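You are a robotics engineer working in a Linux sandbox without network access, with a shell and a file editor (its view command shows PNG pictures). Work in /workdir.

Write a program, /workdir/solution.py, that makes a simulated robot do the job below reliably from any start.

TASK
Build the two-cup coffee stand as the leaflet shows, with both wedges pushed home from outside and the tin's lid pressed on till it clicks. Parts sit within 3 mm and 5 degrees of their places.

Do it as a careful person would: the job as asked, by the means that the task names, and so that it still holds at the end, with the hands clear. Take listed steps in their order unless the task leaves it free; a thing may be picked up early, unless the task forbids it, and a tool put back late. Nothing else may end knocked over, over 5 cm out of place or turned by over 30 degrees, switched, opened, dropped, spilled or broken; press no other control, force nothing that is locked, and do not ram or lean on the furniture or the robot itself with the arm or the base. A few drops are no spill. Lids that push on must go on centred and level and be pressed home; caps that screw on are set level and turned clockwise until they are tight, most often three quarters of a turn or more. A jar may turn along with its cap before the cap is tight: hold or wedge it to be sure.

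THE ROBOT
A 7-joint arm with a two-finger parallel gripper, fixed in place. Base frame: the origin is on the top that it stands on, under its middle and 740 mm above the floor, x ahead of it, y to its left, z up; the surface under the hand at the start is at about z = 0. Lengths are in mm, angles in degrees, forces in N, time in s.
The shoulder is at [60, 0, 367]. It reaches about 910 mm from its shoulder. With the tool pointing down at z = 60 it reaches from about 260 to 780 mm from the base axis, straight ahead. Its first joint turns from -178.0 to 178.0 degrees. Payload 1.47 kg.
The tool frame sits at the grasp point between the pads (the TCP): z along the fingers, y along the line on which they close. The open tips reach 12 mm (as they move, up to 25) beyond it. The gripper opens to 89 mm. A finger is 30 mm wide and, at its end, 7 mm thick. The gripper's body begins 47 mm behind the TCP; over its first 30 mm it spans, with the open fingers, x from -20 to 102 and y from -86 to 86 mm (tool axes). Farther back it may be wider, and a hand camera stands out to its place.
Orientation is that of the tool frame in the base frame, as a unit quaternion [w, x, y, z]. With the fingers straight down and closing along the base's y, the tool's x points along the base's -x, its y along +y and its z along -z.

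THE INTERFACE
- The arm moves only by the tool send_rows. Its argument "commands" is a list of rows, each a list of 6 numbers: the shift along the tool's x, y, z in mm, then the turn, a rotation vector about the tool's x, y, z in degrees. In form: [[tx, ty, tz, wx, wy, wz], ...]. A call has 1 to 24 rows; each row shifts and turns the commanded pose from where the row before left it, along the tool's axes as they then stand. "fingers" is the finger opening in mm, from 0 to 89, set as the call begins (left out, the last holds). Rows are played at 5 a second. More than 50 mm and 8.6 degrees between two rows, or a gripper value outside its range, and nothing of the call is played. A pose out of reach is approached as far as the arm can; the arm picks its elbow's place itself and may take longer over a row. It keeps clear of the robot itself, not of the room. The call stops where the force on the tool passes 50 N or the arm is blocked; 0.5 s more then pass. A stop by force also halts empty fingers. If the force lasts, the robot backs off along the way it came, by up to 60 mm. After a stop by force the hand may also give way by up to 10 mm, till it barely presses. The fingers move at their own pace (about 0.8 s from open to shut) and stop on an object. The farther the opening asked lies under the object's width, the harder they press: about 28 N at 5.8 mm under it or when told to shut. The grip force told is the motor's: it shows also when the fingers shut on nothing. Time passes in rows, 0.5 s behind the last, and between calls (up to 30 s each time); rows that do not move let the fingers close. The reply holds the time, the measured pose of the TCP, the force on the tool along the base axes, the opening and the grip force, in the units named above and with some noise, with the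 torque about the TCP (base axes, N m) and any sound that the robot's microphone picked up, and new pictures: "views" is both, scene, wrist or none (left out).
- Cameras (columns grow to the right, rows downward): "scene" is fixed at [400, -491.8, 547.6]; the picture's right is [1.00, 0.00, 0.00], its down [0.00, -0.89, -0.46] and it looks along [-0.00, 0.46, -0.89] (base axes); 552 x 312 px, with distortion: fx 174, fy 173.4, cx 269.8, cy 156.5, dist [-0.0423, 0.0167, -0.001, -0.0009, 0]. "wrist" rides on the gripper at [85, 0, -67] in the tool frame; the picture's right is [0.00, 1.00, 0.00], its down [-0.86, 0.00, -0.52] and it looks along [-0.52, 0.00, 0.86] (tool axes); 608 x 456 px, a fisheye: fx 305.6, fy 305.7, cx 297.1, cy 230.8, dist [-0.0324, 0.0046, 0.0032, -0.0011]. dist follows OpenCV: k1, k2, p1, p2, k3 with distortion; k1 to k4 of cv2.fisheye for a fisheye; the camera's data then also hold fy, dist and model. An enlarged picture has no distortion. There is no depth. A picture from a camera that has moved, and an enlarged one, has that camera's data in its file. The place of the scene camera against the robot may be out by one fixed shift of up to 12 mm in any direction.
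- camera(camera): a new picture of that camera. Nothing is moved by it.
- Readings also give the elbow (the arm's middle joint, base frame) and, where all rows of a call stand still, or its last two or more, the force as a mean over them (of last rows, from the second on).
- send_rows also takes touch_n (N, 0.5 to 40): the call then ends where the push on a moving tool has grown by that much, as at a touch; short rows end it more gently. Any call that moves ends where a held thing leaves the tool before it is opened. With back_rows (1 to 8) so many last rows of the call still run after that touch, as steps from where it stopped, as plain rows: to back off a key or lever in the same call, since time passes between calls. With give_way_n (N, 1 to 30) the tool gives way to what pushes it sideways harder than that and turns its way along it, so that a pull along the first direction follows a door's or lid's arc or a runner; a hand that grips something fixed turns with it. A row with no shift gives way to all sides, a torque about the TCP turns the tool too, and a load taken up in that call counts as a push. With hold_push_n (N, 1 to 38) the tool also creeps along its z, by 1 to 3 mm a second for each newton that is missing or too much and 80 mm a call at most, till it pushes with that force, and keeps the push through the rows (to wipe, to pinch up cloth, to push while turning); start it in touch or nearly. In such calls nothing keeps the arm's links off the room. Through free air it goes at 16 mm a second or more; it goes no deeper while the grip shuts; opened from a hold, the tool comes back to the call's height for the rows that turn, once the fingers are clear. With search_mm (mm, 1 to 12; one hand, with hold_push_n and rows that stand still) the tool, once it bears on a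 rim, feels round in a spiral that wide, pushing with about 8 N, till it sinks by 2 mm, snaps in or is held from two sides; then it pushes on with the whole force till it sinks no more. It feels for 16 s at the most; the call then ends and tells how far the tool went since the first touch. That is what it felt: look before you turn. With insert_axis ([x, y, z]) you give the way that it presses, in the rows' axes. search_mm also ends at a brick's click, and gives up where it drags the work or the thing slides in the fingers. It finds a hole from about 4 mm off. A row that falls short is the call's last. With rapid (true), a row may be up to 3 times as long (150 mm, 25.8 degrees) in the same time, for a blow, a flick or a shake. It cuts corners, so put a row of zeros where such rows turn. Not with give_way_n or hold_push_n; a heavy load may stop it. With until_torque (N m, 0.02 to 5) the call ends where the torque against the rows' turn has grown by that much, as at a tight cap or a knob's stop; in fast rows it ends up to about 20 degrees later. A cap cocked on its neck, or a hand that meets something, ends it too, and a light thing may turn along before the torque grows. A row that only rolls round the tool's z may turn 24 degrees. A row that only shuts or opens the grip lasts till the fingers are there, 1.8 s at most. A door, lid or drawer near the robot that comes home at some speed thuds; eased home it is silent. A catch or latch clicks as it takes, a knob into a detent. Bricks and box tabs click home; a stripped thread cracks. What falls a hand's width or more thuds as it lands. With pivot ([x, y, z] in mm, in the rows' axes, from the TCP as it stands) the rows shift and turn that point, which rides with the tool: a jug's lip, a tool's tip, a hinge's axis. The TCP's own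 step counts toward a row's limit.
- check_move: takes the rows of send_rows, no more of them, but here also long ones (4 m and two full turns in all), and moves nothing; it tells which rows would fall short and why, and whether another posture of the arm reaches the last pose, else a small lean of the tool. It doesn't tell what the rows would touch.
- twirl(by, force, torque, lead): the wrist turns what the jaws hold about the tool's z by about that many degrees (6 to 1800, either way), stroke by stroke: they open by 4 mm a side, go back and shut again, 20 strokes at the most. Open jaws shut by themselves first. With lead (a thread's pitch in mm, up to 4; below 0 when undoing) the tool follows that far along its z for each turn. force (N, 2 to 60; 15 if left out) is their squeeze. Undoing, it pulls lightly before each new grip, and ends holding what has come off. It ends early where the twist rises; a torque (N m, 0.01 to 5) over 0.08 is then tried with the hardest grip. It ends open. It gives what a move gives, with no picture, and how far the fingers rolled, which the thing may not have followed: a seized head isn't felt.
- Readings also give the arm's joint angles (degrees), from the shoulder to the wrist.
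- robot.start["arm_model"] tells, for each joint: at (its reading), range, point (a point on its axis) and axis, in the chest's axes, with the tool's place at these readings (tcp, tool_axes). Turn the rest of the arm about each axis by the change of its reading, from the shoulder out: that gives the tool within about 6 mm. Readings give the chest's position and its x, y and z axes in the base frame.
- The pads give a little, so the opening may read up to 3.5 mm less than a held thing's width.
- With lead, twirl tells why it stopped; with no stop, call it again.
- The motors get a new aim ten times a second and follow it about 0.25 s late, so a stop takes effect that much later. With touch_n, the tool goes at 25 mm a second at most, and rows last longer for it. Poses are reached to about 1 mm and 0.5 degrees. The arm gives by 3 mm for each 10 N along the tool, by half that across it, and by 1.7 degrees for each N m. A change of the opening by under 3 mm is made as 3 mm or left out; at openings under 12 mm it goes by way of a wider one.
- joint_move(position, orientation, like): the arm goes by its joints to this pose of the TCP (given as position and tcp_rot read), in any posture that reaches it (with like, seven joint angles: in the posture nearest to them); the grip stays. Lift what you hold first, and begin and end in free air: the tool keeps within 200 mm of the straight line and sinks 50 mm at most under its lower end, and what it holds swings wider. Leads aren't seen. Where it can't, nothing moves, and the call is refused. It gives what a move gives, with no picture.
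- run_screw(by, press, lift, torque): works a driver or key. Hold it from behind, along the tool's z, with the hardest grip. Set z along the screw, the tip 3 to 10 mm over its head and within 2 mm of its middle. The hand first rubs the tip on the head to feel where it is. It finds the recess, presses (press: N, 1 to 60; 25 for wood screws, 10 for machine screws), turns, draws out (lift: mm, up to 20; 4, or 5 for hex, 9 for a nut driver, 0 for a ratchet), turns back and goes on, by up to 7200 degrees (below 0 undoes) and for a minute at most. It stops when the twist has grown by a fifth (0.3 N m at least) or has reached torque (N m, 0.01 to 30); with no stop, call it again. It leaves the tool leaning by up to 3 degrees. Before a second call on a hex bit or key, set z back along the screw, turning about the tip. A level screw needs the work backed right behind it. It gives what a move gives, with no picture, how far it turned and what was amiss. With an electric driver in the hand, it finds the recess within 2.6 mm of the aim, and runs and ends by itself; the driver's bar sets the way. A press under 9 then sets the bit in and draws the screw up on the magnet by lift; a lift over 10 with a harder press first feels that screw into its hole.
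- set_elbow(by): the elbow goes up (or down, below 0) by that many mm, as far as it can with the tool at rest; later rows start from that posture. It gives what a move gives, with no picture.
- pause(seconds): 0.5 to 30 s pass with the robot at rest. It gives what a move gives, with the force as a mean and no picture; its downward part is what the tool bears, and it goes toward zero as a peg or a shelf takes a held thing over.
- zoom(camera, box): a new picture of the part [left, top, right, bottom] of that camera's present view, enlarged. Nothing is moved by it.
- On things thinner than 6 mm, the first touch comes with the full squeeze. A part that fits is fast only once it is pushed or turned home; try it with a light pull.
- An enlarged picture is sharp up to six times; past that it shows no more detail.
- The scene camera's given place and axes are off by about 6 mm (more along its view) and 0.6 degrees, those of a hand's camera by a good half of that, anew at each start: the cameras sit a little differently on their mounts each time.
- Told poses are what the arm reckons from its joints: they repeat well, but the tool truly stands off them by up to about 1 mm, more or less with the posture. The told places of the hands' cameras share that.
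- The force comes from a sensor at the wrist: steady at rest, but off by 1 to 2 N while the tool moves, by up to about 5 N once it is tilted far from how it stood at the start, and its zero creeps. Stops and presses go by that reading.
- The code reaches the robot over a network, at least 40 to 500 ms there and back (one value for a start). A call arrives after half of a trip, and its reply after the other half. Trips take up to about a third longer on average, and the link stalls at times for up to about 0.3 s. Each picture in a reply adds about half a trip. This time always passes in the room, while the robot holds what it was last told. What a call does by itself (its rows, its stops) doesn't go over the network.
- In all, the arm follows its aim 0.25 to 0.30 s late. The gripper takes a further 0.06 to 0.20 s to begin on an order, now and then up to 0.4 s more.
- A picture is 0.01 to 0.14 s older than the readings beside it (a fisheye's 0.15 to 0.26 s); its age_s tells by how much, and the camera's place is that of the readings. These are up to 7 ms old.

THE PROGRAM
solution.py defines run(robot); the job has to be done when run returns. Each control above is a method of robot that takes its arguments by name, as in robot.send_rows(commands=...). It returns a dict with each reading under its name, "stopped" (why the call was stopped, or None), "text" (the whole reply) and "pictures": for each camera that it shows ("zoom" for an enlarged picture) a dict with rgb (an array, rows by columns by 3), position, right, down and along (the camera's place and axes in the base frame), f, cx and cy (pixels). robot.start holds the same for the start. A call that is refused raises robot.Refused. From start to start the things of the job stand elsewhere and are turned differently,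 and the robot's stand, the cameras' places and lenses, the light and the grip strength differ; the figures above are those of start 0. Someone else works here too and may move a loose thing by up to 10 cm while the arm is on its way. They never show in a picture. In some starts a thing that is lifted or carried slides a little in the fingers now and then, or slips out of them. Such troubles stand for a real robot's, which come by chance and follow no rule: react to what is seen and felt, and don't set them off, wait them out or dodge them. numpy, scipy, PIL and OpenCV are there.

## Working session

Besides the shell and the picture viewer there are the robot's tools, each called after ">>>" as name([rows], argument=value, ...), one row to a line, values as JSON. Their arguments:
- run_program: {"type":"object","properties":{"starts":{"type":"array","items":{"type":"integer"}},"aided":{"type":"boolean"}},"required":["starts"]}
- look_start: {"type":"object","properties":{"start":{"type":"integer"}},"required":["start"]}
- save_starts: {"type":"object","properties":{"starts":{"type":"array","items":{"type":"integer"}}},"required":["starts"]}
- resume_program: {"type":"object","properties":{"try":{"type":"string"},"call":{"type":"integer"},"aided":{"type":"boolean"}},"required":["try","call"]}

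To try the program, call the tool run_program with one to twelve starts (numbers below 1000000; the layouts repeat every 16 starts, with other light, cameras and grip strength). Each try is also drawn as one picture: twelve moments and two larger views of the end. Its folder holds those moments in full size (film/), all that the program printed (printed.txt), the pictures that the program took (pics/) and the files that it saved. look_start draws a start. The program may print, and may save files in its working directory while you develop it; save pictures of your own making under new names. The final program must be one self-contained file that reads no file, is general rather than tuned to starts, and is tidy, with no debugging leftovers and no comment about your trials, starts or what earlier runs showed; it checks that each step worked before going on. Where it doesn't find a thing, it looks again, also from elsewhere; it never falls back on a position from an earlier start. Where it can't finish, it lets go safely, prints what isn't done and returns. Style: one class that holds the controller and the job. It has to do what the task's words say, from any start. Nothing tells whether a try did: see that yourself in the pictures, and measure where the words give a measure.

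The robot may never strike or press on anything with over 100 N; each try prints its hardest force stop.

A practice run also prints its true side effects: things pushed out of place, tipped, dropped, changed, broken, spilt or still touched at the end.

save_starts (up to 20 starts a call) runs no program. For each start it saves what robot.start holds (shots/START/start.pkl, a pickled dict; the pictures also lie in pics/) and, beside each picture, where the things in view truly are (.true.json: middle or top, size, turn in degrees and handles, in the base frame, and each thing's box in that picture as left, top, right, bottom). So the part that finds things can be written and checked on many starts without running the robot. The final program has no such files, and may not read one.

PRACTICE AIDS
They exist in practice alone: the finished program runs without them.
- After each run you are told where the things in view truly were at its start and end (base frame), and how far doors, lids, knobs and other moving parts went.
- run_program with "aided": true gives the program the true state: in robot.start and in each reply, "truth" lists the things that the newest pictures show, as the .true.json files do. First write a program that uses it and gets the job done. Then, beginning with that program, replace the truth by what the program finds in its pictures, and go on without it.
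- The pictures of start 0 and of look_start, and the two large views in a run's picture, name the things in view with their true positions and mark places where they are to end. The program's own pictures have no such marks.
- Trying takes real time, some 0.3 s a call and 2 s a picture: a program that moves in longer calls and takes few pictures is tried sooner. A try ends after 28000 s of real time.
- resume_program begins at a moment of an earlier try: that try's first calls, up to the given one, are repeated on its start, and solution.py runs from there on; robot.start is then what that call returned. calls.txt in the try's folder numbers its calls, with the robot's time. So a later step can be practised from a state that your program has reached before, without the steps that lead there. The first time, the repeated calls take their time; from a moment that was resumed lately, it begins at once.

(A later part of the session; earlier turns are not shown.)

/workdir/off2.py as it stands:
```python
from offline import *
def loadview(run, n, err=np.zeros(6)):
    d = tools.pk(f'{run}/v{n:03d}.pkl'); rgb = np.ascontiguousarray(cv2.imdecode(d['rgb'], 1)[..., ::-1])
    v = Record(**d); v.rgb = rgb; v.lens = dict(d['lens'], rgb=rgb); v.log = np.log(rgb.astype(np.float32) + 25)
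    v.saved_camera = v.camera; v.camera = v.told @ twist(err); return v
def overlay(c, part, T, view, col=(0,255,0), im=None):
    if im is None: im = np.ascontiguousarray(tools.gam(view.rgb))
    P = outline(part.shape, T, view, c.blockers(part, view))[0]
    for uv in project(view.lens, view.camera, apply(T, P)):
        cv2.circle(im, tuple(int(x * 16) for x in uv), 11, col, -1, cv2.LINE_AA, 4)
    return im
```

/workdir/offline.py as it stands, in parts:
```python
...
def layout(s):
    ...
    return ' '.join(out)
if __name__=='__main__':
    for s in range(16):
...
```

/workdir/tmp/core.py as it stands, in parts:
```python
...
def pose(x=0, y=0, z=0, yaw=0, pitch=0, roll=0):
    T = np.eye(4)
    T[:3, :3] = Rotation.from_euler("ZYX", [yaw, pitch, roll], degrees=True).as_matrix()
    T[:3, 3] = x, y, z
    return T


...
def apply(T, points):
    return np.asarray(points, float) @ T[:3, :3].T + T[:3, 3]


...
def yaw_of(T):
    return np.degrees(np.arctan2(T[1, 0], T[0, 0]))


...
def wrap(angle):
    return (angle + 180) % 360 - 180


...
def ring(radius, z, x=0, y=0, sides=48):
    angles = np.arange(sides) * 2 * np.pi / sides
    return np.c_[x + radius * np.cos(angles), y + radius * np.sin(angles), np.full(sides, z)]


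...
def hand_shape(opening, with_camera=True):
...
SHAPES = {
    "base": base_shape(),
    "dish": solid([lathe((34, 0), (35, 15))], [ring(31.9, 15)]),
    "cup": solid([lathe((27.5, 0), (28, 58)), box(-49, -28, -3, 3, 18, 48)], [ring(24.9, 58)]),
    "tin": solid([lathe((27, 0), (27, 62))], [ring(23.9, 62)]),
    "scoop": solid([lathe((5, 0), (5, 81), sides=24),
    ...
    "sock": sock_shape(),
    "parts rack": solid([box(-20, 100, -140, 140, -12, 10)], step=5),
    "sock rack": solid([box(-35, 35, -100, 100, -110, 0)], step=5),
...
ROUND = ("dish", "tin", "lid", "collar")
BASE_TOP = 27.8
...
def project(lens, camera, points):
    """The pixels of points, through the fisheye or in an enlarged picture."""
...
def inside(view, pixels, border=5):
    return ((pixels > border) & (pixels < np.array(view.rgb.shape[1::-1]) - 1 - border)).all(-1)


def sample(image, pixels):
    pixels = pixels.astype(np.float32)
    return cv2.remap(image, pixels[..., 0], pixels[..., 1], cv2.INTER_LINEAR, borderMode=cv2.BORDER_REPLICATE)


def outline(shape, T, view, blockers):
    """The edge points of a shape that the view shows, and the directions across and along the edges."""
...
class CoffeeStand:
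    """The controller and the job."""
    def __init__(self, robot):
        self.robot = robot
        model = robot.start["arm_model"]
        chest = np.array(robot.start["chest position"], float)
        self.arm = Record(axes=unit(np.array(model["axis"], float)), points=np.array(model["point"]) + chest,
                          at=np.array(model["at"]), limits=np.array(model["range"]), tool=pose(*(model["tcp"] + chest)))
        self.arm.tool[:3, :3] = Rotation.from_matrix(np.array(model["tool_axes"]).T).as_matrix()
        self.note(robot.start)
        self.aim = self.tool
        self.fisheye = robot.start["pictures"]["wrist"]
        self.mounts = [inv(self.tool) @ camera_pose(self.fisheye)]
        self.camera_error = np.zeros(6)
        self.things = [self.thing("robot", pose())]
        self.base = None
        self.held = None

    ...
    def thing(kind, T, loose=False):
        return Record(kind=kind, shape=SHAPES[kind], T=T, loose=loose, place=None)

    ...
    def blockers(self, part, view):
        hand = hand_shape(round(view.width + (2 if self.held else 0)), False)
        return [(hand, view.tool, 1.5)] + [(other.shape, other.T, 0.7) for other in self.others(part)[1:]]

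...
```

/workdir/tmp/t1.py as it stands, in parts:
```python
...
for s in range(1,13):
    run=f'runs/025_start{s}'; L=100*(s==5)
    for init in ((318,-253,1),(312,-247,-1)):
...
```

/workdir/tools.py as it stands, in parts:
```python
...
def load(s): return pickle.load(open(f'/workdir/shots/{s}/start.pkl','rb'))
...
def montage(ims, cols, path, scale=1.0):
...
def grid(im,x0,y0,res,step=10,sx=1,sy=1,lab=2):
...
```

View /workdir/tmp/a.png

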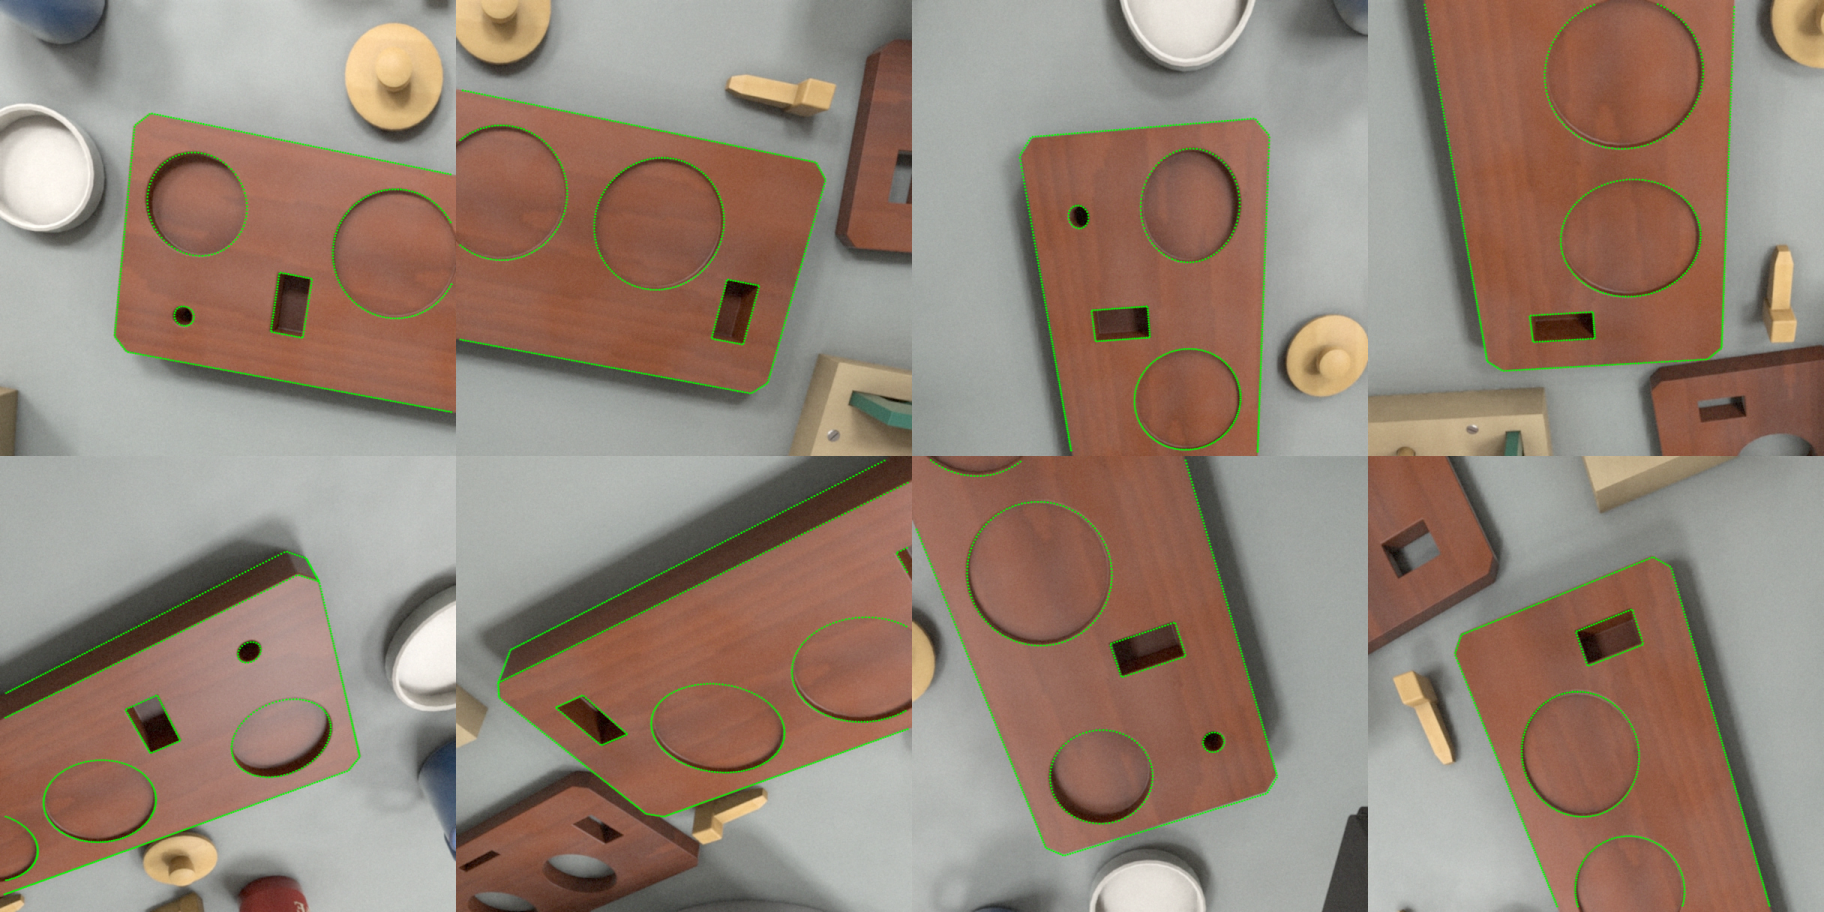

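```bash
cd /workdir && cat > tmp/t2.py <<'E'
import sys; sys.path.insert(0,'/workdir')
from off2 import *
import matplotlib; matplotlib.use('Agg'); import matplotlib.pyplot as plt
def truth_things(s):
    c=layout(s); run=f'runs/025_start{s}'
    have=[t.kind for t in c.things]
    for n in (2,3,4,5,14,15,16,17):
        for t in tools.pk(f'{run}/v{n:03d}.pkl')['truth']:
            k=t['name'].split()[-1]
            if k in SHAPES and k!='base' and not any(x.kind==k and norm(apply(x.T,x.shape.middle)[:2]-t['centre'][:2])<10 for x in c.things):
                T=pose(*t["centre"][:2],0,t["yaw"]+(0 if k=="wedge" else 90))@pose(*(-SHAPES[k].middle*[1,1,0]))
                T[2,3]={"scoop":5,"upright":22.5,"rail":12,"crest":24.5,"sock":110}.get(k,0)
                c.things.append(c.thing(k,T,T[2,3]==0))
    return c
if __name__=='__main__':
  P={'base':np.array([(x,y,0) for x in (-60,50,60) for y in range(-150,151,30)]),'board':np.array([(x,y,14) for x in (-50,20,50) for y in range(-80,81,20)]),
   'dish':np.vstack([ring(10,4,sides=8),ring(20,4,sides=8)]),'cup':ring(26.5,57,sides=16),'tin':ring(25.5,61,sides=16),'lid':ring(20,10,sides=12),'wedge':np.array([(x,0,z) for x,z in ((-8,24),(-8,15),(5,11),(15,10),(25,9))]),
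   'collar':ring(26.5,21,sides=16),'rail':np.array([(0,y,45) for y in range(-120,121,20)]),'crest':np.array([(0,y,25) for y in range(-30,31,10)]),'sock':ring(23,4,sides=16),'upright':np.array([(0,0,z) for z in range(20,160,20)]),'parts rack':np.array([(25,y,10) for y in range(-130,50,20)])}
  D={k:[] for k in P}; D['table']=[]; ALL={}
  for s in range(1,13):
    c=truth_things(s); run=f'runs/025_start{s}'; ALL[s]=[(t.kind,t.T) for t in c.things]; err=tools.pk(f'{run}/state32.pkl')['camera_error']
    print(s,len(c.things),end=' ')
    for n in (2,3,4,5,14,15,16,17):
        v=loadview(run,n,err); im=np.log(v.rgb.astype(np.float32)+8)
        mid=im[20:300:4,100:508:4].reshape(-1,3); grey=mid[(np.ptp(mid,axis=1)<0.3)&(mid[:,1]>np.log(70))]; tab=np.median(grey,0)
        if n==4: print(np.exp(tab).round()-8)
        f=im-tab; F=np.dstack([f[...,0]-f[...,1],f[...,2]-f[...,1],f[...,1]])
        D['table']+=list((grey-tab)[::200]@np.array([[1,-1,0],[0,-1,1],[0,1,0]]).T)
        for t in c.things:
            if t.kind in P:
                pts=apply(t.T,P[t.kind]); uv=project(v.lens,v.camera,pts); ok=inside(v,uv,30)&(uv[:,1]<280)&(norm(pts-v.camera[:3,3],axis=1)<480)
                if ok.any(): D[t.kind]+=list(sample(F,uv[ok][None])[0])
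  pickle.dump(ALL,open('tmp/truth12.pkl','wb'))
  fig,ax=plt.subplots(1,2,figsize=(20,10)); cols=plt.cm.tab20(np.arange(20))
  for i,(k,d) in enumerate(D.items()):
    d=np.array(d); d=d[np.random.permutation(len(d))[:400]]; print(k,np.percentile(d,10,axis=0),np.median(d,0),np.percentile(d,90,axis=0))
    ax[0].scatter(d[:,0],d[:,1],s=8,color=cols[i],label=k); ax[1].scatter(d[:,0]-d[:,1],d[:,2],s=8,color=cols[i])
  ax[0].legend(markerscale=3); ax[0].grid(); ax[1].grid(); plt.tight_layout(); plt.savefig('tmp/a.png',dpi=80)
E
python tmp/t2.py
```

```text
Traceback (most recent call last):
  File "/workdir/tmp/t2.py", line 3, in <module>
    import matplotlib; matplotlib.use('Agg'); import matplotlib.pyplot as plt
    ^^^^^^^^^^^^^^^^^
ModuleNotFoundError: No module named 'matplotlib'
```

View /workdir/tmp/a.png

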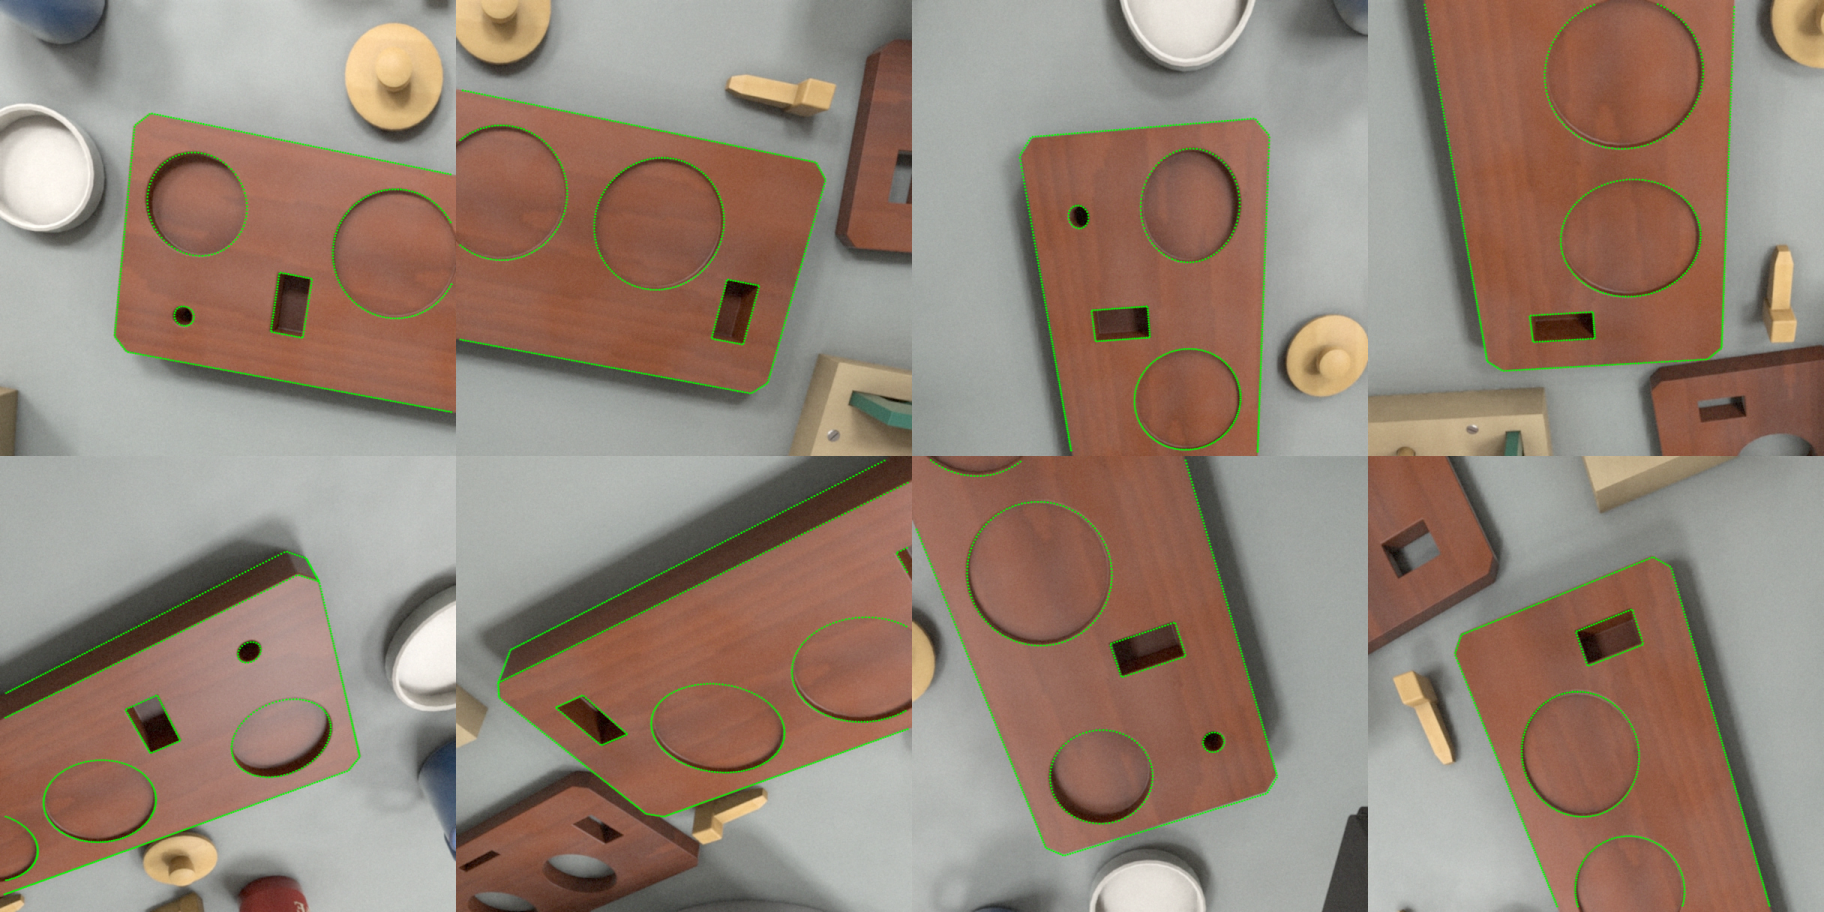

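```bash
cd /workdir && python - <<'P'
s=open('tmp/t2.py').read()
s=s.replace("import matplotlib; matplotlib.use('Agg'); import matplotlib.pyplot as plt\n","")
s=s[:s.index("  fig,ax")]+"""  for k,d in D.items():
    d=np.array(d); print(k,len(d),np.percentile(d,10,axis=0),np.median(d,0),np.percentile(d,90,axis=0))
"""
open('tmp/t2.py','w').write(s)
P
python tmp/t2.py
```

```text
1 20 [129. 129. 120.]
2 20 [112. 109.  95.]
3 20 [122. 127. 116.]
4 20 [141. 140. 130.]
5 20 [139. 149. 147.]
6 20 [135. 140. 135.]
7 20 [158. 147. 125.]
8 20 [134. 137. 131.]
9 20 [120. 124. 118.]
10 20 [141. 144. 136.]
11 20 [107. 103.  89.]
12 20 [124. 132. 127.]
base 1066 [ 0.35 -0.36 -0.91] [ 0.57 -0.24 -0.71] [ 0.68 -0.06 -0.16]
board 1034 [ 0.42 -0.33 -1.48] [ 0.55 -0.23 -0.95] [ 0.63 -0.09 -0.52]
dish 1575 [ 0.05 -0.03  0.22] [ 0.06 -0.02  0.32] [0.07 0.   0.44]
cup 1245 [-0.16  0.09 -0.7 ] [-0.06  0.2  -0.42] [ 0.    0.32 -0.02]Traceback (most recent call last):
  File "/workdir/tmp/t2.py", line 34, in <module>
    d=np.array(d); print(k,len(d),np.percentile(d,10,axis=0),np.median(d,0),np.percentile(d,90,axis=0))
                                  ~~~~~~~~~~~~~^^^^^^^^^^^^^
    return _quantile_unchecked(
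        a, q, axis, out, overwrite_input, method, keepdims, weights)
    return _ureduce(a,
                    func=_quantile_ureduce_func,
    ...<5 lines>...
                    overwrite_input=overwrite_input,
                    method=method)
    r = func(a, **kwargs)
    result = _quantile(arr,
                       quantiles=q,
    ...<2 lines>...
                       out=out,
                       weights=wgt)
    slices_having_nans = np.isnan(arr[-1, ...])
                                  ~~~^^^^^^^^^
IndexError: index -1 is out of bounds for axis 0 with size 0
```

```bash
cd /workdir && sed -i 's/    d=np.array(d); print/    if len(d): d=np.array(d); print/' tmp/t2.py && python tmp/t2.py | tail -12; python - <<'P'
import sys; sys.path.insert(0,'/workdir')
from off2 import *
ims=[]
for s in range(1,13):
    v=loadview(f'runs/025_start{s}',15 if s%2 else 5); ims.append(v.rgb[:330,40:-40])
tools.montage(ims,4,'tmp/a.png',0.9)
P
```

```text
base 1066 [ 0.35 -0.36 -0.91] [ 0.57 -0.24 -0.71] [ 0.68 -0.06 -0.16]
board 1034 [ 0.42 -0.33 -1.48] [ 0.55 -0.23 -0.95] [ 0.63 -0.09 -0.52]
dish 1575 [ 0.05 -0.03  0.22] [ 0.06 -0.02  0.32] [0.07 0.   0.44]
cup 1245 [-0.16  0.09 -0.7 ] [-0.06  0.2  -0.42] [ 0.    0.32 -0.02]
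wedge 343 [ 0.21 -0.48 -0.15] [ 0.24 -0.38  0.11] [ 0.28 -0.29  0.44]
collar 893 [ 0.07 -0.74 -0.47] [ 0.25 -0.64 -0.3 ] [ 0.3  -0.36  0.48]
rail 511 [-0.5  -0.17 -0.76] [-0.4  -0.13 -0.42] [-0.3  -0.09 -0.2 ]
crest 252 [ 0.28 -1.04 -0.88] [ 0.33 -0.83 -0.06] [ 0.65 -0.56  0.25]
sock 879 [ 0.1  -0.16  0.04] [ 0.11 -0.13  0.25] [ 0.13 -0.11  0.32]
upright 338 [ 0.55 -0.78 -1.31] [ 0.64 -0.63 -0.91] [ 0.69 -0.46 -0.54]
parts rack 341 [ 0.17 -0.33 -0.82] [ 0.21 -0.28 -0.46] [ 0.25 -0.16 -0.1 ]
table 2194 [-0.02 -0.02 -0.32] [ 0.    0.   -0.01] [0.03 0.02 0.19]
```

View /workdir/tmp/a.png

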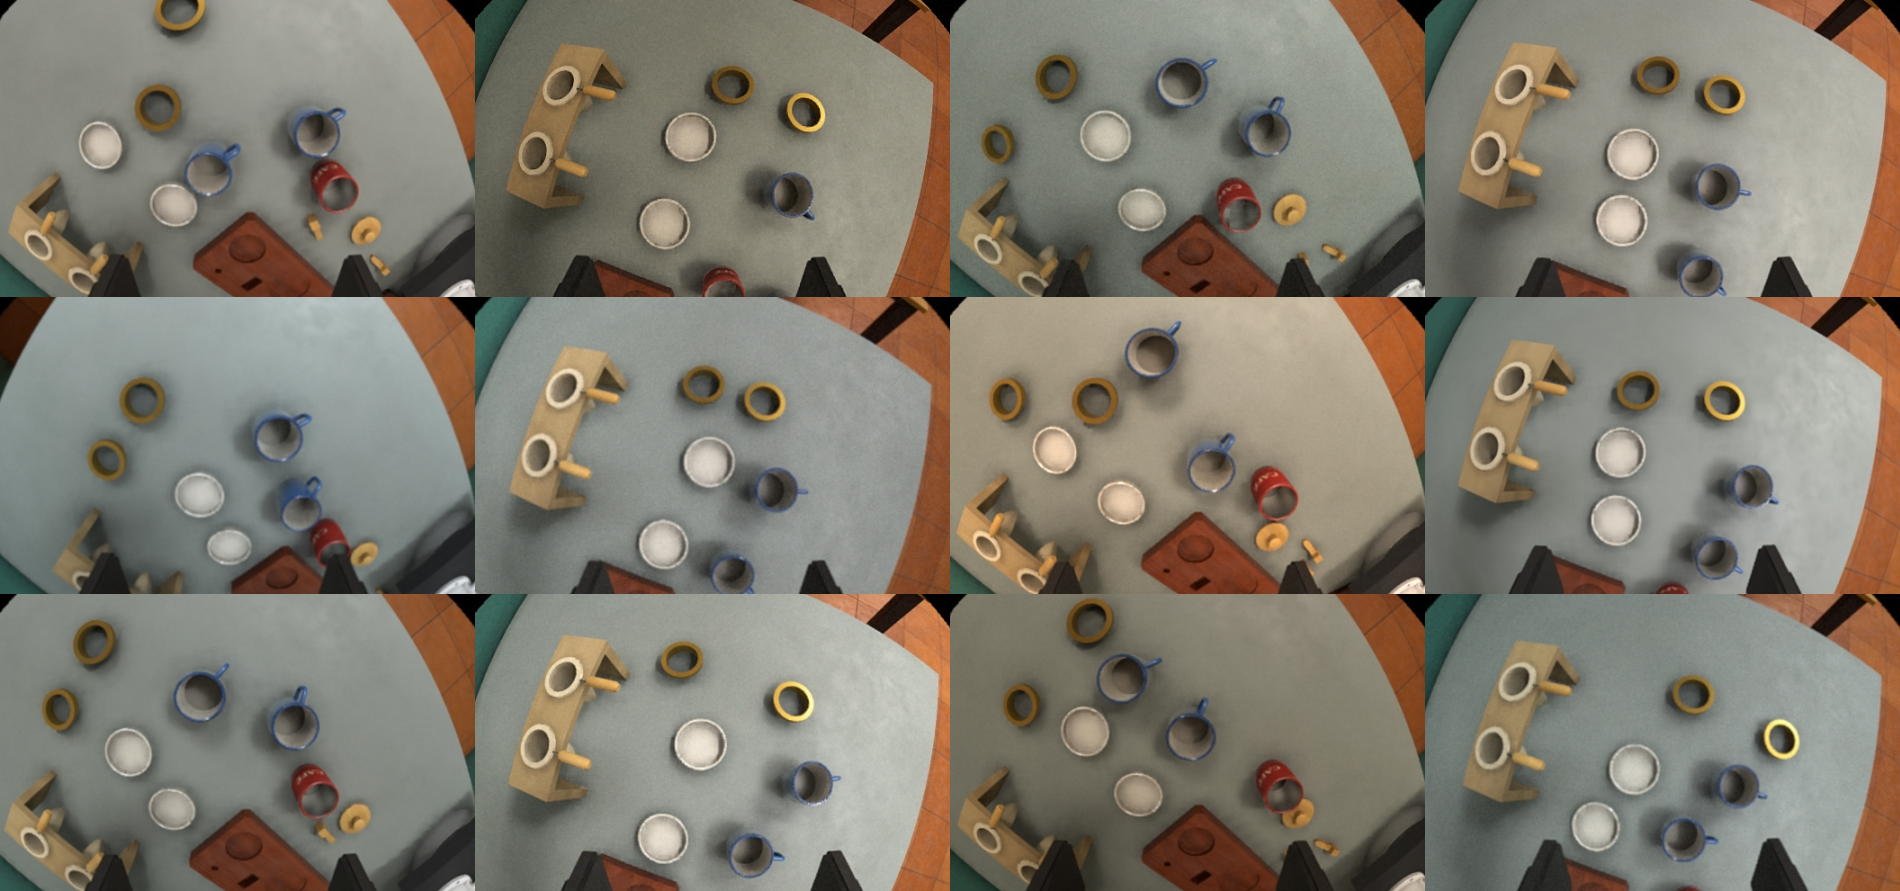

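```bash
cd /workdir && cat > src/b2_colour.py <<'E'


# ---------------------------------------------------------------- colours

def grid(xs, ys, z):
    return np.array([(x, y, z) for x in xs for y in ys], float)


def border(x0, x1, y0, y1, z):
    return np.vstack([grid(np.linspace(x0, x1, 2 + int(x1 - x0) // 10), (y0, y1), z),
                      grid((x0, x1), np.linspace(y0, y1, 2 + int(y1 - y0) // 10), z)])


def discs(radii, z, middles=((0, 0),)):
    return np.vstack([ring(radius, z, x, y, 24) for radius in radii for x, y in middles])


SOCK_HOLES = ((0, -43), (0, 43))
COLLAR_HOLES = ((-15.5, -45), (-15.5, 45))

# How a kind looks from above: a colour, how much it counts for or against the kind, and level points to test it at.
LOOKS = {
    "base": [("red", 0.5, border(-63, 63, -160, 160, BASE_TOP)), ("red", 0.4, border(-30, 0, -120, 120, BASE_TOP)),
             ("red", -0.8, border(-72, 72, -170, 170, BASE_TOP)),
             ("dark", 0.2, grid((14, 22, 30), (-68, -62, 132, 138), BASE_TOP))],
    "board": [("red", 1, border(-53, 53, -125, 125, 14)), ("red", -0.7, border(-63, 63, -135, 135, 14)),
              ("red", -0.5, discs((10, 20), 14, COLLAR_HOLES))],
    "dish": [("white", 1, discs((10, 20, 27), 8)), ("white", -1, discs((41,), 8))],
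    "cup": [("blue", 0.7, discs((26.5,), 57)), ("blue", 0.4, grid((-35, -40, -45), (0,), 44)),
            ("blue", -0.6, discs((8, 16), 57)), ("blue", -0.3, grid((-39, -45), (-9, 9), 44))],
    "tin": [("red", 1, discs((25.5,), 61)), ("red", -1, discs((8, 16), 61)), ("red", -0.3, discs((34,), 61))],
    "lid": [("yellow", 1, discs((8, 16, 24), 10)), ("yellow", -1, discs((34,), 10))],
    "collar": [("yellow", 1, discs((26.5,), 21)), ("yellow", -1, discs((7, 14), 21)), ("yellow", -0.5, discs((36,), 21))],
    "wedge": [("yellow", 0.6, grid(range(2, 33, 5), (-2, 2), 8)), ("yellow", 0.4, grid((-12, -4), (-4, 4), 21)),
              ("yellow", -1.5, border(-24, 43, -15, 15, 10))],
    "parts rack": [("green", 0.6, grid((0,), range(-120, 121, 10), 55)),
                   ("green", -0.4, grid((-14, 14), range(-120, 121, 10), 55)),
                   ("green", -0.3, grid((0,), (-140, -134, 134, 140), 55)),
                   ("yellow", 0.3, grid((70,), range(-70, -9, 10), 55)), ("yellow", 0.2, border(15, 95, -135, -5, 21))],
    "sock rack": [("white", 0.6, discs((23,), 114, SOCK_HOLES)), ("white", -0.6, discs((8, 34), 114, SOCK_HOLES)),
                  ("yellow", 0.3, border(-30, 30, -95, 95, 110)), ("yellow", 0.2, grid(range(-75, -44, 6), (-43, 43), 119))],
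}


def colour_maps(rgb):
    """How much each pixel of a whole picture has of each colour, judged against the table's grey."""
    image = np.log(rgb.astype(np.float32) + 8)
    middle = image[20:300:4, 100:-100:4].reshape(-1, 3)
    greyest = middle[np.ptp(middle, axis=1) - 0.3 * np.minimum(middle[:, 1], 4.6) < -1.05]
    image -= np.median(greyest if len(greyest) else middle, axis=0)
    light = image[..., 1]
    red, blue = image[..., 0] - light, image[..., 2] - light
    hue, strength = np.degrees(np.arctan2(blue, red)), np.hypot(red, blue)

    def rising(value, low, high):
        return np.clip((value - low) / (high - low), 0, 1)

    def tint(middle, width, full):
        return np.exp(-(wrap(hue - middle) / width) ** 4) * rising(strength, 0.4 * full, full)

    return {"red": tint(-12, 25, 0.35), "yellow": tint(-65, 20, 0.3), "blue": tint(110, 40, 0.18),
            "green": tint(-165, 30, 0.3), "dark": rising(-light, 0.9, 1.4),
            "white": tint(-30, 45, 0.045) * rising(light, -0.05, 0.15) * rising(-strength, -0.32, -0.22)}


@lru_cache(None)
def clear_of_hand(opening, with_size=None):
    pass
E
cat > tmp/t3.py <<'E'
import sys; sys.path.insert(0,'/workdir')
from off2 import *
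exec(open('src/b2_colour.py').read())
from scipy.optimize import minimize
CELL=2.5
def layer(views, colour, z, xs, ys):
    points=np.dstack([*np.meshgrid(xs,ys,indexing='ij'),np.full((len(xs),len(ys)),z)])
    total=weights=0
    for v in views:
        if z not in v.cache:
            px=project(v.lens,v.camera,points); sight=v.camera[:3,3]-points
            v.cache[z]=px,sample(v.clear,px)*inside(v,px,2)*(sight[...,2]/norm(sight,axis=-1))**6
        px,w=v.cache[z]
        total=total+w*sample(v.colours[colour],px); weights=weights+w
    return (total/(weights+0.01)).astype(np.float32)
def detect(kind,views,count,xs=np.arange(-100,700,CELL),ys=np.arange(-900,500,CELL)):
    looks=[(layer(views,c,p[0,2],xs,ys),w,p) for c,w,p in LOOKS[kind]]
    r=int(max(norm(p[:,:2],axis=1).max() for _,_,p in looks)/CELL)+1
    best,yaws=np.full((len(xs),len(ys)),-1.),np.zeros((len(xs),len(ys)))
    for yaw in (0,) if kind in ROUND else np.arange(0,360,6 if r>30 else 12):
        score=0
        for im,w,p in looks:
            k=np.zeros((2*r+1,2*r+1),np.float32); np.add.at(k,tuple((np.round(apply(pose(yaw=yaw),p)[:,:2]/CELL).astype(int)+r).T),w/len(p))
            score=score+cv2.filter2D(im,-1,k,borderType=cv2.BORDER_CONSTANT)
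        yaws[score>best]=yaw; best=np.maximum(best,score)
    out=[]
    for _ in range(count):
        i,j=np.unravel_index(best.argmax(),best.shape)
        def cost(q):
            T=pose(q[0],q[1],0,q[2])
            return -sum(w*sample(im,((apply(T,p)[:,:2]-[xs[0],ys[0]])/CELL)[None,:,::-1]).mean() for im,w,p in looks)
        q=np.array([xs[i],ys[j],yaws[i,j]]); res=minimize(cost,q,method='Nelder-Mead',options=dict(initial_simplex=q+np.vstack([np.zeros(3),2*np.eye(3)]),xatol=0.2,fatol=1e-3))
        out.append((-res.fun,res.x)); best[np.hypot(*np.meshgrid(xs-xs[i],ys-ys[j],indexing='ij'))<max(25,r*CELL*0.7)]=-1
    return out
def prep(v):
    v.colours=colour_maps(v.rgb); v.cache={}
    m=np.zeros(v.rgb.shape[:2],np.float32); cv2.circle(m,(int(v.lens['cx']),int(v.lens['cy'])),295,1,-1)
    for piece in hand_shape(round(v.width),False).pieces:
        px=project(v.lens,v.camera,apply(v.tool,piece)); cv2.fillConvexPoly(m,cv2.convexHull(px.astype(np.int32)),0)
    v.clear=cv2.erode(m,np.ones((15,15))); return v
if __name__=='__main__':
  TR=pickle.load(open('tmp/truth12.pkl','rb')); N={'base':1,'board':1,'dish':2,'cup':2,'tin':1,'lid':1,'collar':2,'wedge':2,'parts rack':1,'sock rack':1}
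  R={k:[] for k in N}
  for s in range(1,13):
    run=f'runs/025_start{s}'; err=tools.pk(f'{run}/state32.pkl')['camera_error']; t=time.time()
    views=[prep(loadview(run,n,err*(len(sys.argv)<3))) for n in eval(sys.argv[1])]
    if s==6: tools.montage([np.clip(255*np.dstack([v.colours[a] for a in cs])*(0.5+0.5*v.clear[...,None])+40*v.clear[...,None],0,255).astype(np.uint8) for cs in (('red','green','blue'),('yellow','white','dark')) for v in views[:4]],4,'tmp/a.png',0.75)
    for k,n in N.items():
        d=detect(k,views,n+1); tr=[T for kk,T in TR[s] if kk==k]; e=[]
        for sc,q in d[:n]:
            if tr:
                T=min(tr,key=lambda T:norm(T[:2,3]-q[:2])); e.append(f'{norm(T[:2,3]-q[:2]):.0f}'+('' if k in ROUND else f'/{wrap(q[2]-yaw_of(T)):.0f}'))
        R[k].append(f'{d[n-1][0]:.2f}>{d[n][0]:.2f}({",".join(e)})')
  print(time.time()-t)
  for k in R: print(k,*R[k])
E
python tmp/t3.py 2,3,4,5
```

```text
8.644048690795898
base 0.99>0.54(6/0) 0.94>0.52(0/0) 0.97>0.48(3/0) 0.97>0.54(2/-0) 0.97>0.55(3/-1) 0.98>0.49(3/-0) 0.96>0.50(0/-0) 0.99>0.53(3/-0) 0.97>0.53(1/0) 0.98>0.49(4/-0) 1.00>0.53(5/0) 0.98>0.51(2/-0)
board 0.81>0.40(3/0) 0.80>0.37(2/0) 0.85>0.37(1/1) 0.86>0.40(2/0) 0.86>0.38(3/0) 0.82>0.42(3/2) 0.83>0.35(3/-0) 0.86>0.38(3/0) 0.82>0.41(3/-0) 0.83>0.45(2/1) 0.84>0.40(2/0) 0.85>0.37(3/0)
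dish 0.88>0.46(6,5) 0.88>0.33(3,3) 0.87>0.41(2,4) 0.93>0.33(4,4) 0.88>0.38(3,5) 0.86>0.51(6,7) 0.85>0.39(3,2) 0.91>0.43(4,4) 0.90>0.55(3,3) 0.88>0.45(4,4) 0.83>0.41(5,4) 0.88>0.46(4,4)
cup 1.01>0.47(2/3,2/1) 0.74>0.41(1/4,3/0) 0.76>0.45(2/1,1/1) 0.97>0.49(2/1,1/1) 0.85>0.49(2/3,1/-1) 0.93>0.47(3/2,3/1) 0.90>0.47(1/0,3/1) 0.84>0.52(3/3,2/4) 0.85>0.43(1/-0,0/-3) 0.87>0.49(1/0,2/-1) 0.88>0.54(1/-2,0/2) 0.94>0.53(1/0,2/2)
tin 0.85>0.65() 0.84>0.60() 0.84>0.54() 0.88>0.53() 0.85>0.63() 0.81>0.57() 0.82>0.52() 0.86>0.59() 0.84>0.61() 0.86>0.54() 0.84>0.58() 0.83>0.63()
lid 0.94>0.56() 0.93>0.50() 0.93>0.50() 0.94>0.56() 0.94>0.51() 0.94>0.51() 0.94>0.52() 0.94>0.55() 0.94>0.54() 0.94>0.56() 0.94>0.55() 0.93>0.51()
collar 0.57>0.42(5,9) 0.87>0.40(2,2) 0.95>0.41(2,3) 0.95>0.45(0,2) 0.93>0.29(1,3) 0.97>0.36(6,7) 0.78>0.40(5,1) 0.92>0.41(1,1) 0.96>0.39(2,3) 0.87>0.40(2,4) 0.92>0.45(3,4) 0.75>0.42(2,5)
wedge 0.85>0.66(2/-3,3/5) 0.79>0.74(1/3,3/-2) 0.83>0.73(1/-1,1/8) 0.84>0.76(3/0,3/4) 0.78>0.77(2/-3,3/5) 0.86>0.77(2/-3,11/-162) 0.83>0.73(1/-2,16/-163) 0.82>0.76(2/-3,1/-2) 0.90>0.73(2/-2,2/6) 0.84>0.75(1/-1,2/8) 0.88>0.77(2/-3,1/6) 0.83>0.71(4/3,3/1)
parts rack 0.95>0.45(6/0) 0.96>0.51(6/-0) 0.96>0.52(4/-0) 0.94>0.45(5/0) 1.04>0.42(3/-1) 0.95>0.51(2/0) 0.96>0.33(7/-1) 0.97>0.33(5/0) 0.95>0.49(5/0) 0.95>0.45(5/0) 0.96>0.41(6/0) 0.96>0.41(6/0)
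sock rack 1.00>0.56(3/-0) 0.97>0.54(2/-0) 0.99>0.52(2/-1) 1.01>0.56(3/-0) 0.84>0.48(2/0) 1.00>0.53(5/1) 1.00>0.56(5/-0) 1.00>0.55(2/-0) 1.01>0.57(3/-0) 1.00>0.56(2/-0) 0.99>0.54(1/-0) 1.00>0.54(1/0)
```

View /workdir/tmp/a.png

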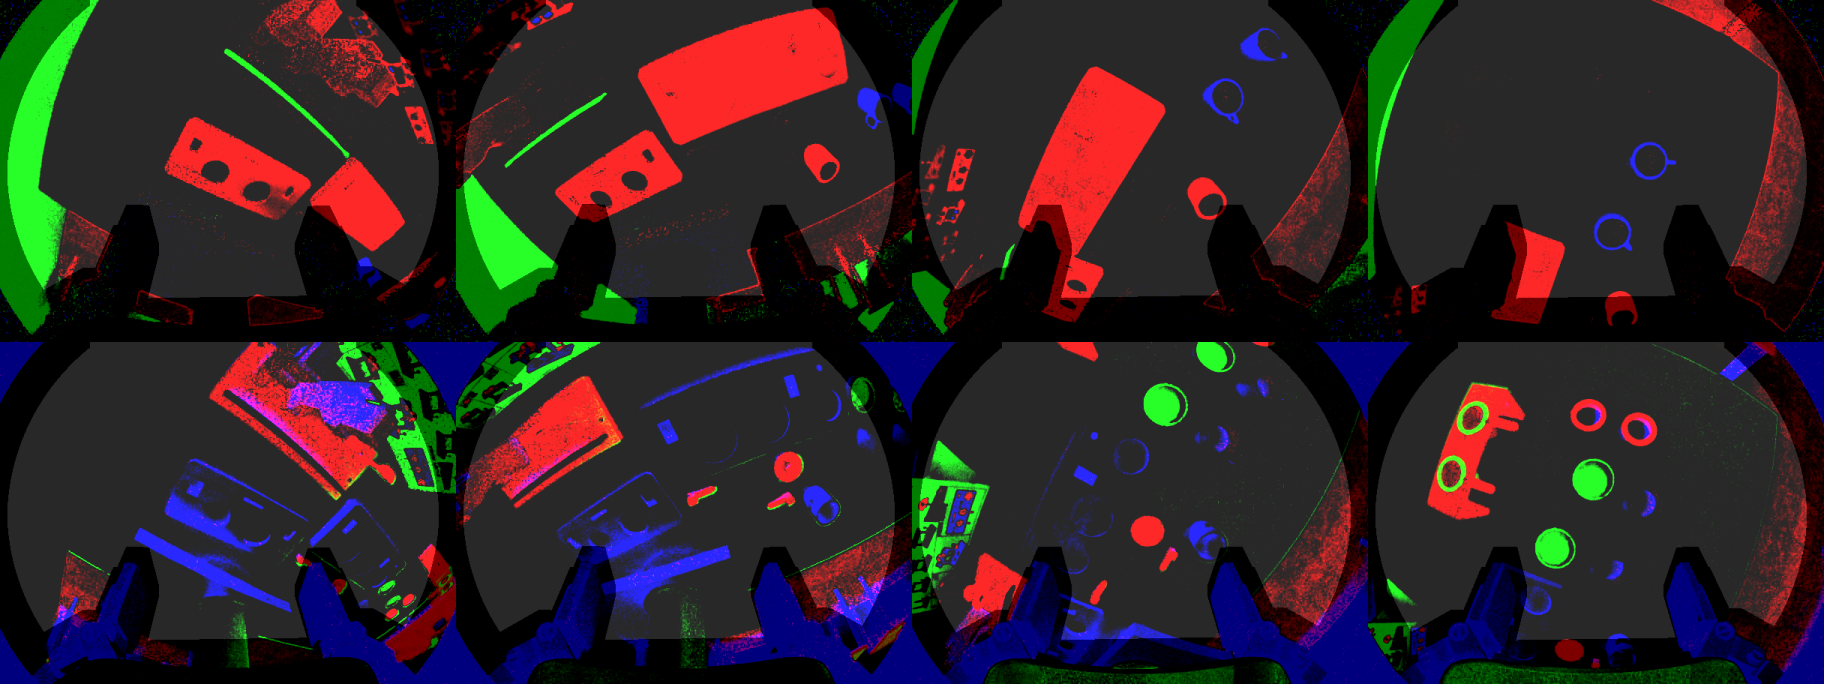

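```bash
cd /workdir && cat > tmp/t4.py <<'E'
import sys; sys.path.insert(0,'/workdir')
from off2 import *
TR=pickle.load(open('tmp/truth12.pkl','rb')); ims=[]
for s in (6,1):
    run=f'runs/025_start{s}'; err=tools.pk(f'{run}/state32.pkl')['camera_error']
    if s==6: err=np.array([-1.06,-3.59,-6.36,0.24,0.4,0.3])
    c=CoffeeStand(Record(start=tools.load(s))); c.things=[c.thing(k,T) for k,T in TR[s]]
    for n in (3,5):
        v=loadview(run,n,err); print({k:x for k,x in v.lens.items() if k not in('rgb','right','down','along')})
        im=cv2.resize(tools.gam(v.rgb),None,fx=2,fy=2,interpolation=cv2.INTER_CUBIC)
        for t in c.things[1:]:
            P=outline(t.shape,t.T,v,c.blockers(t,v))[0]
            for uv in project(v.lens,v.camera,apply(t.T,P[::2])): cv2.circle(im,tuple(int((x*2+0.5)*16) for x in uv),8,(0,255,0),-1,cv2.LINE_AA,4)
        ims.append(im[:640,130:-130])
tools.montage(ims,2,'tmp/a.png',1)
E
python tmp/t4.py
```

```text
{'position': array([ 392.5, -159.4,  349.8]), 'f': 305.6, 'cx': 297.1, 'cy': 230.8, 'fy': 305.7, 'dist': array([-0.03,  0.  ,  0.  , -0.  ]), 'model': 'fisheye', 'age_s': 0.215}
{'position': array([ 257.1, -561.5,  387.4]), 'f': 305.6, 'cx': 297.1, 'cy': 230.8, 'fy': 305.7, 'dist': array([-0.03,  0.  ,  0.  , -0.  ]), 'model': 'fisheye', 'age_s': 0.212}
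{'position': array([ 393.3, -159.2,  349.8]), 'f': 305.6, 'cx': 297.1, 'cy': 230.8, 'fy': 305.7, 'dist': array([-0.03,  0.  ,  0.  , -0.  ]), 'model': 'fisheye', 'age_s': 0.242}
{'position': array([ 256.6, -562.7,  388.3]), 'f': 305.6, 'cx': 297.1, 'cy': 230.8, 'fy': 305.7, 'dist': array([-0.03,  0.  ,  0.  , -0.  ]), 'model': 'fisheye', 'age_s': 0.225}
```

View /workdir/tmp/a.png

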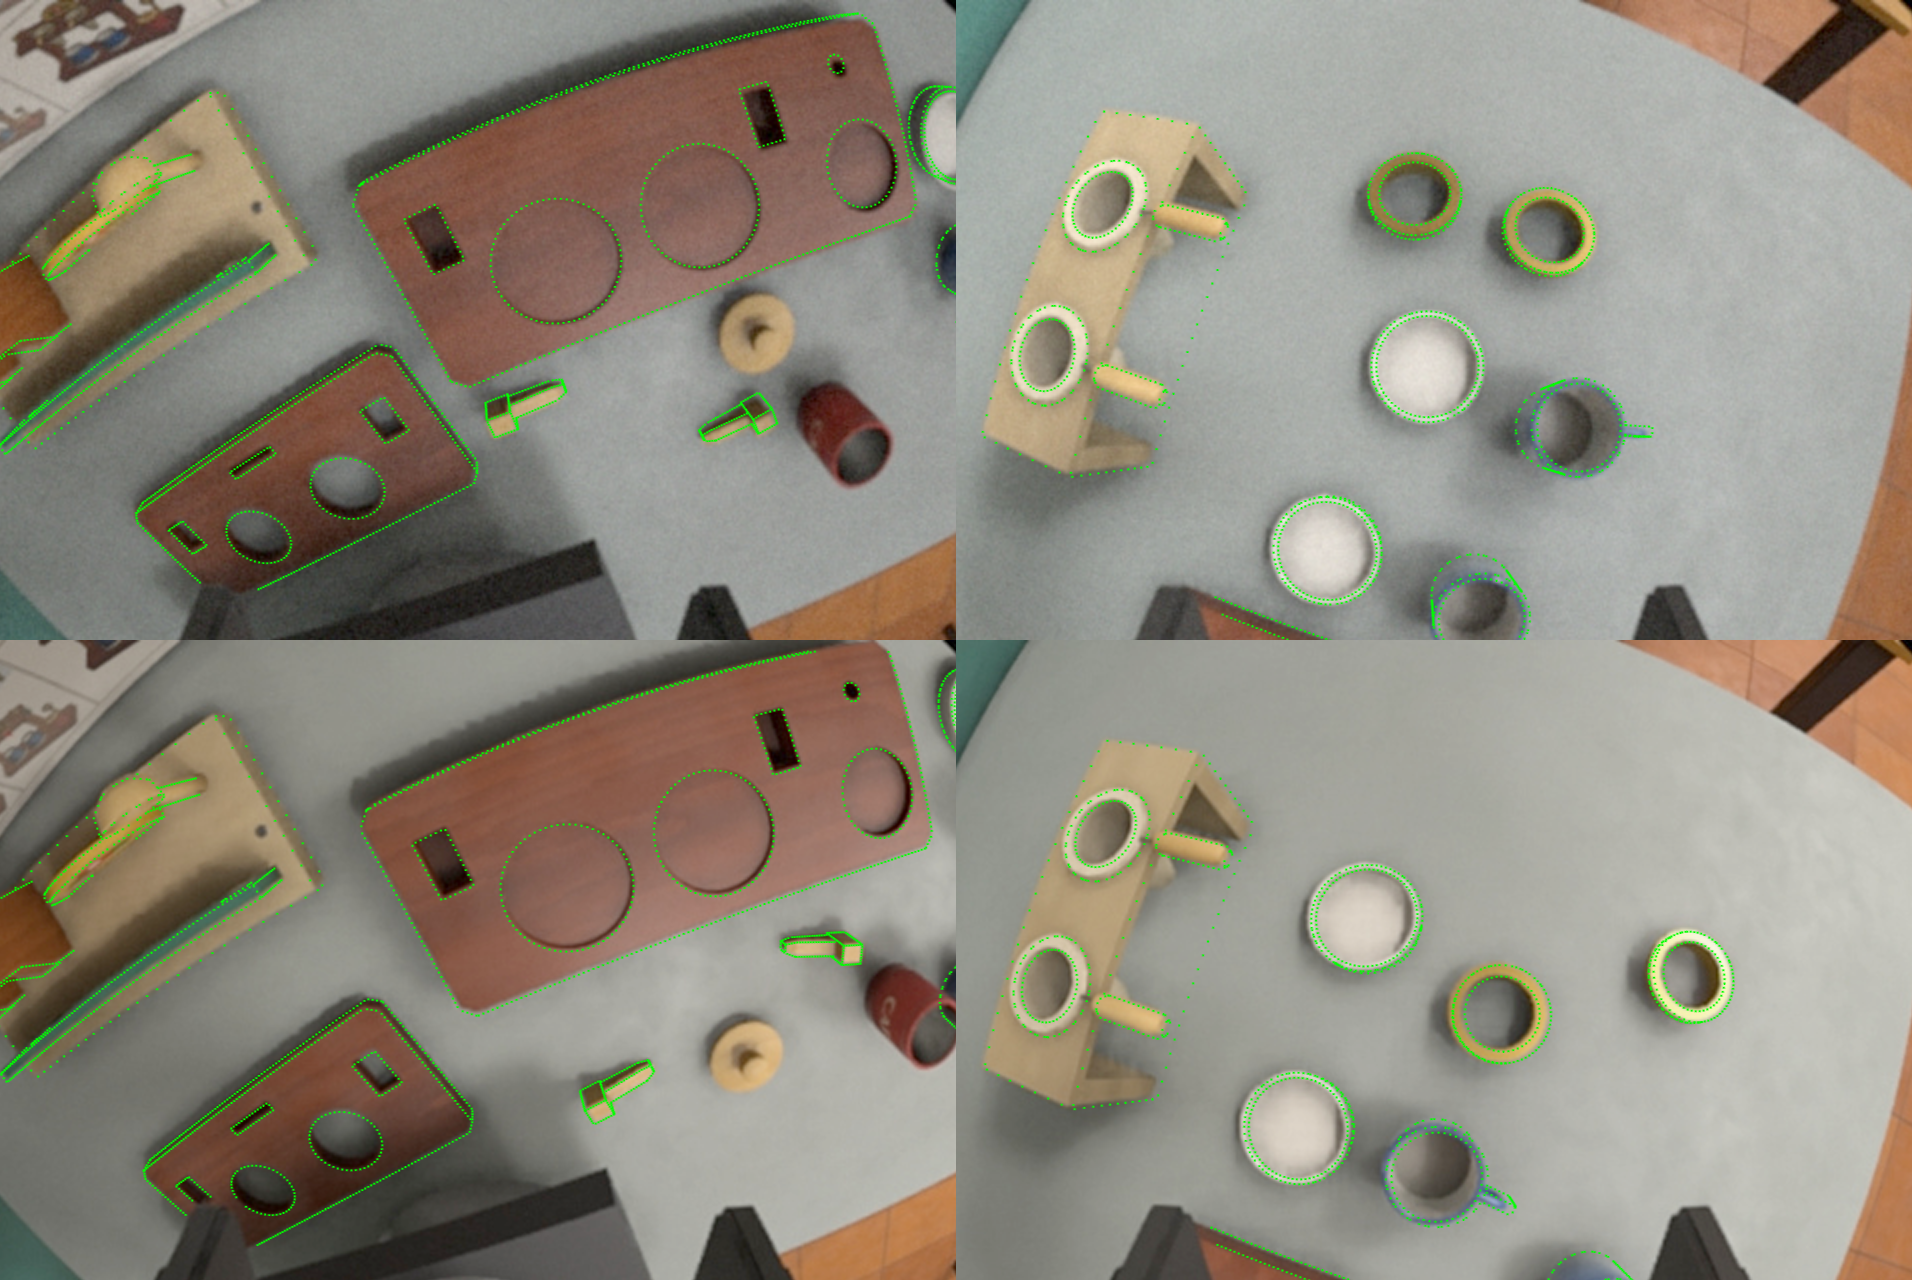

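```bash
cd /workdir && ls runs/*/f*cup.jpg | head -30; python - <<'P'
import glob,cv2
from tools import *
fs=sorted(glob.glob('runs/01[12]_start0/f*cup.jpg'))[-12:]
montage([cv2.imread(f)[...,::-1] for f in fs],4,'tmp/a.png',0.75)
P
```

```text
runs/011_start0/f038cup.jpg
runs/011_start0/f039cup.jpg
runs/011_start0/f040cup.jpg
runs/011_start0/f042cup.jpg
runs/011_start0/f043cup.jpg
runs/011_start0/f044cup.jpg
runs/011_start0/f045cup.jpg
runs/011_start0/f046cup.jpg
runs/011_start0/f048cup.jpg
runs/011_start0/f049cup.jpg
```

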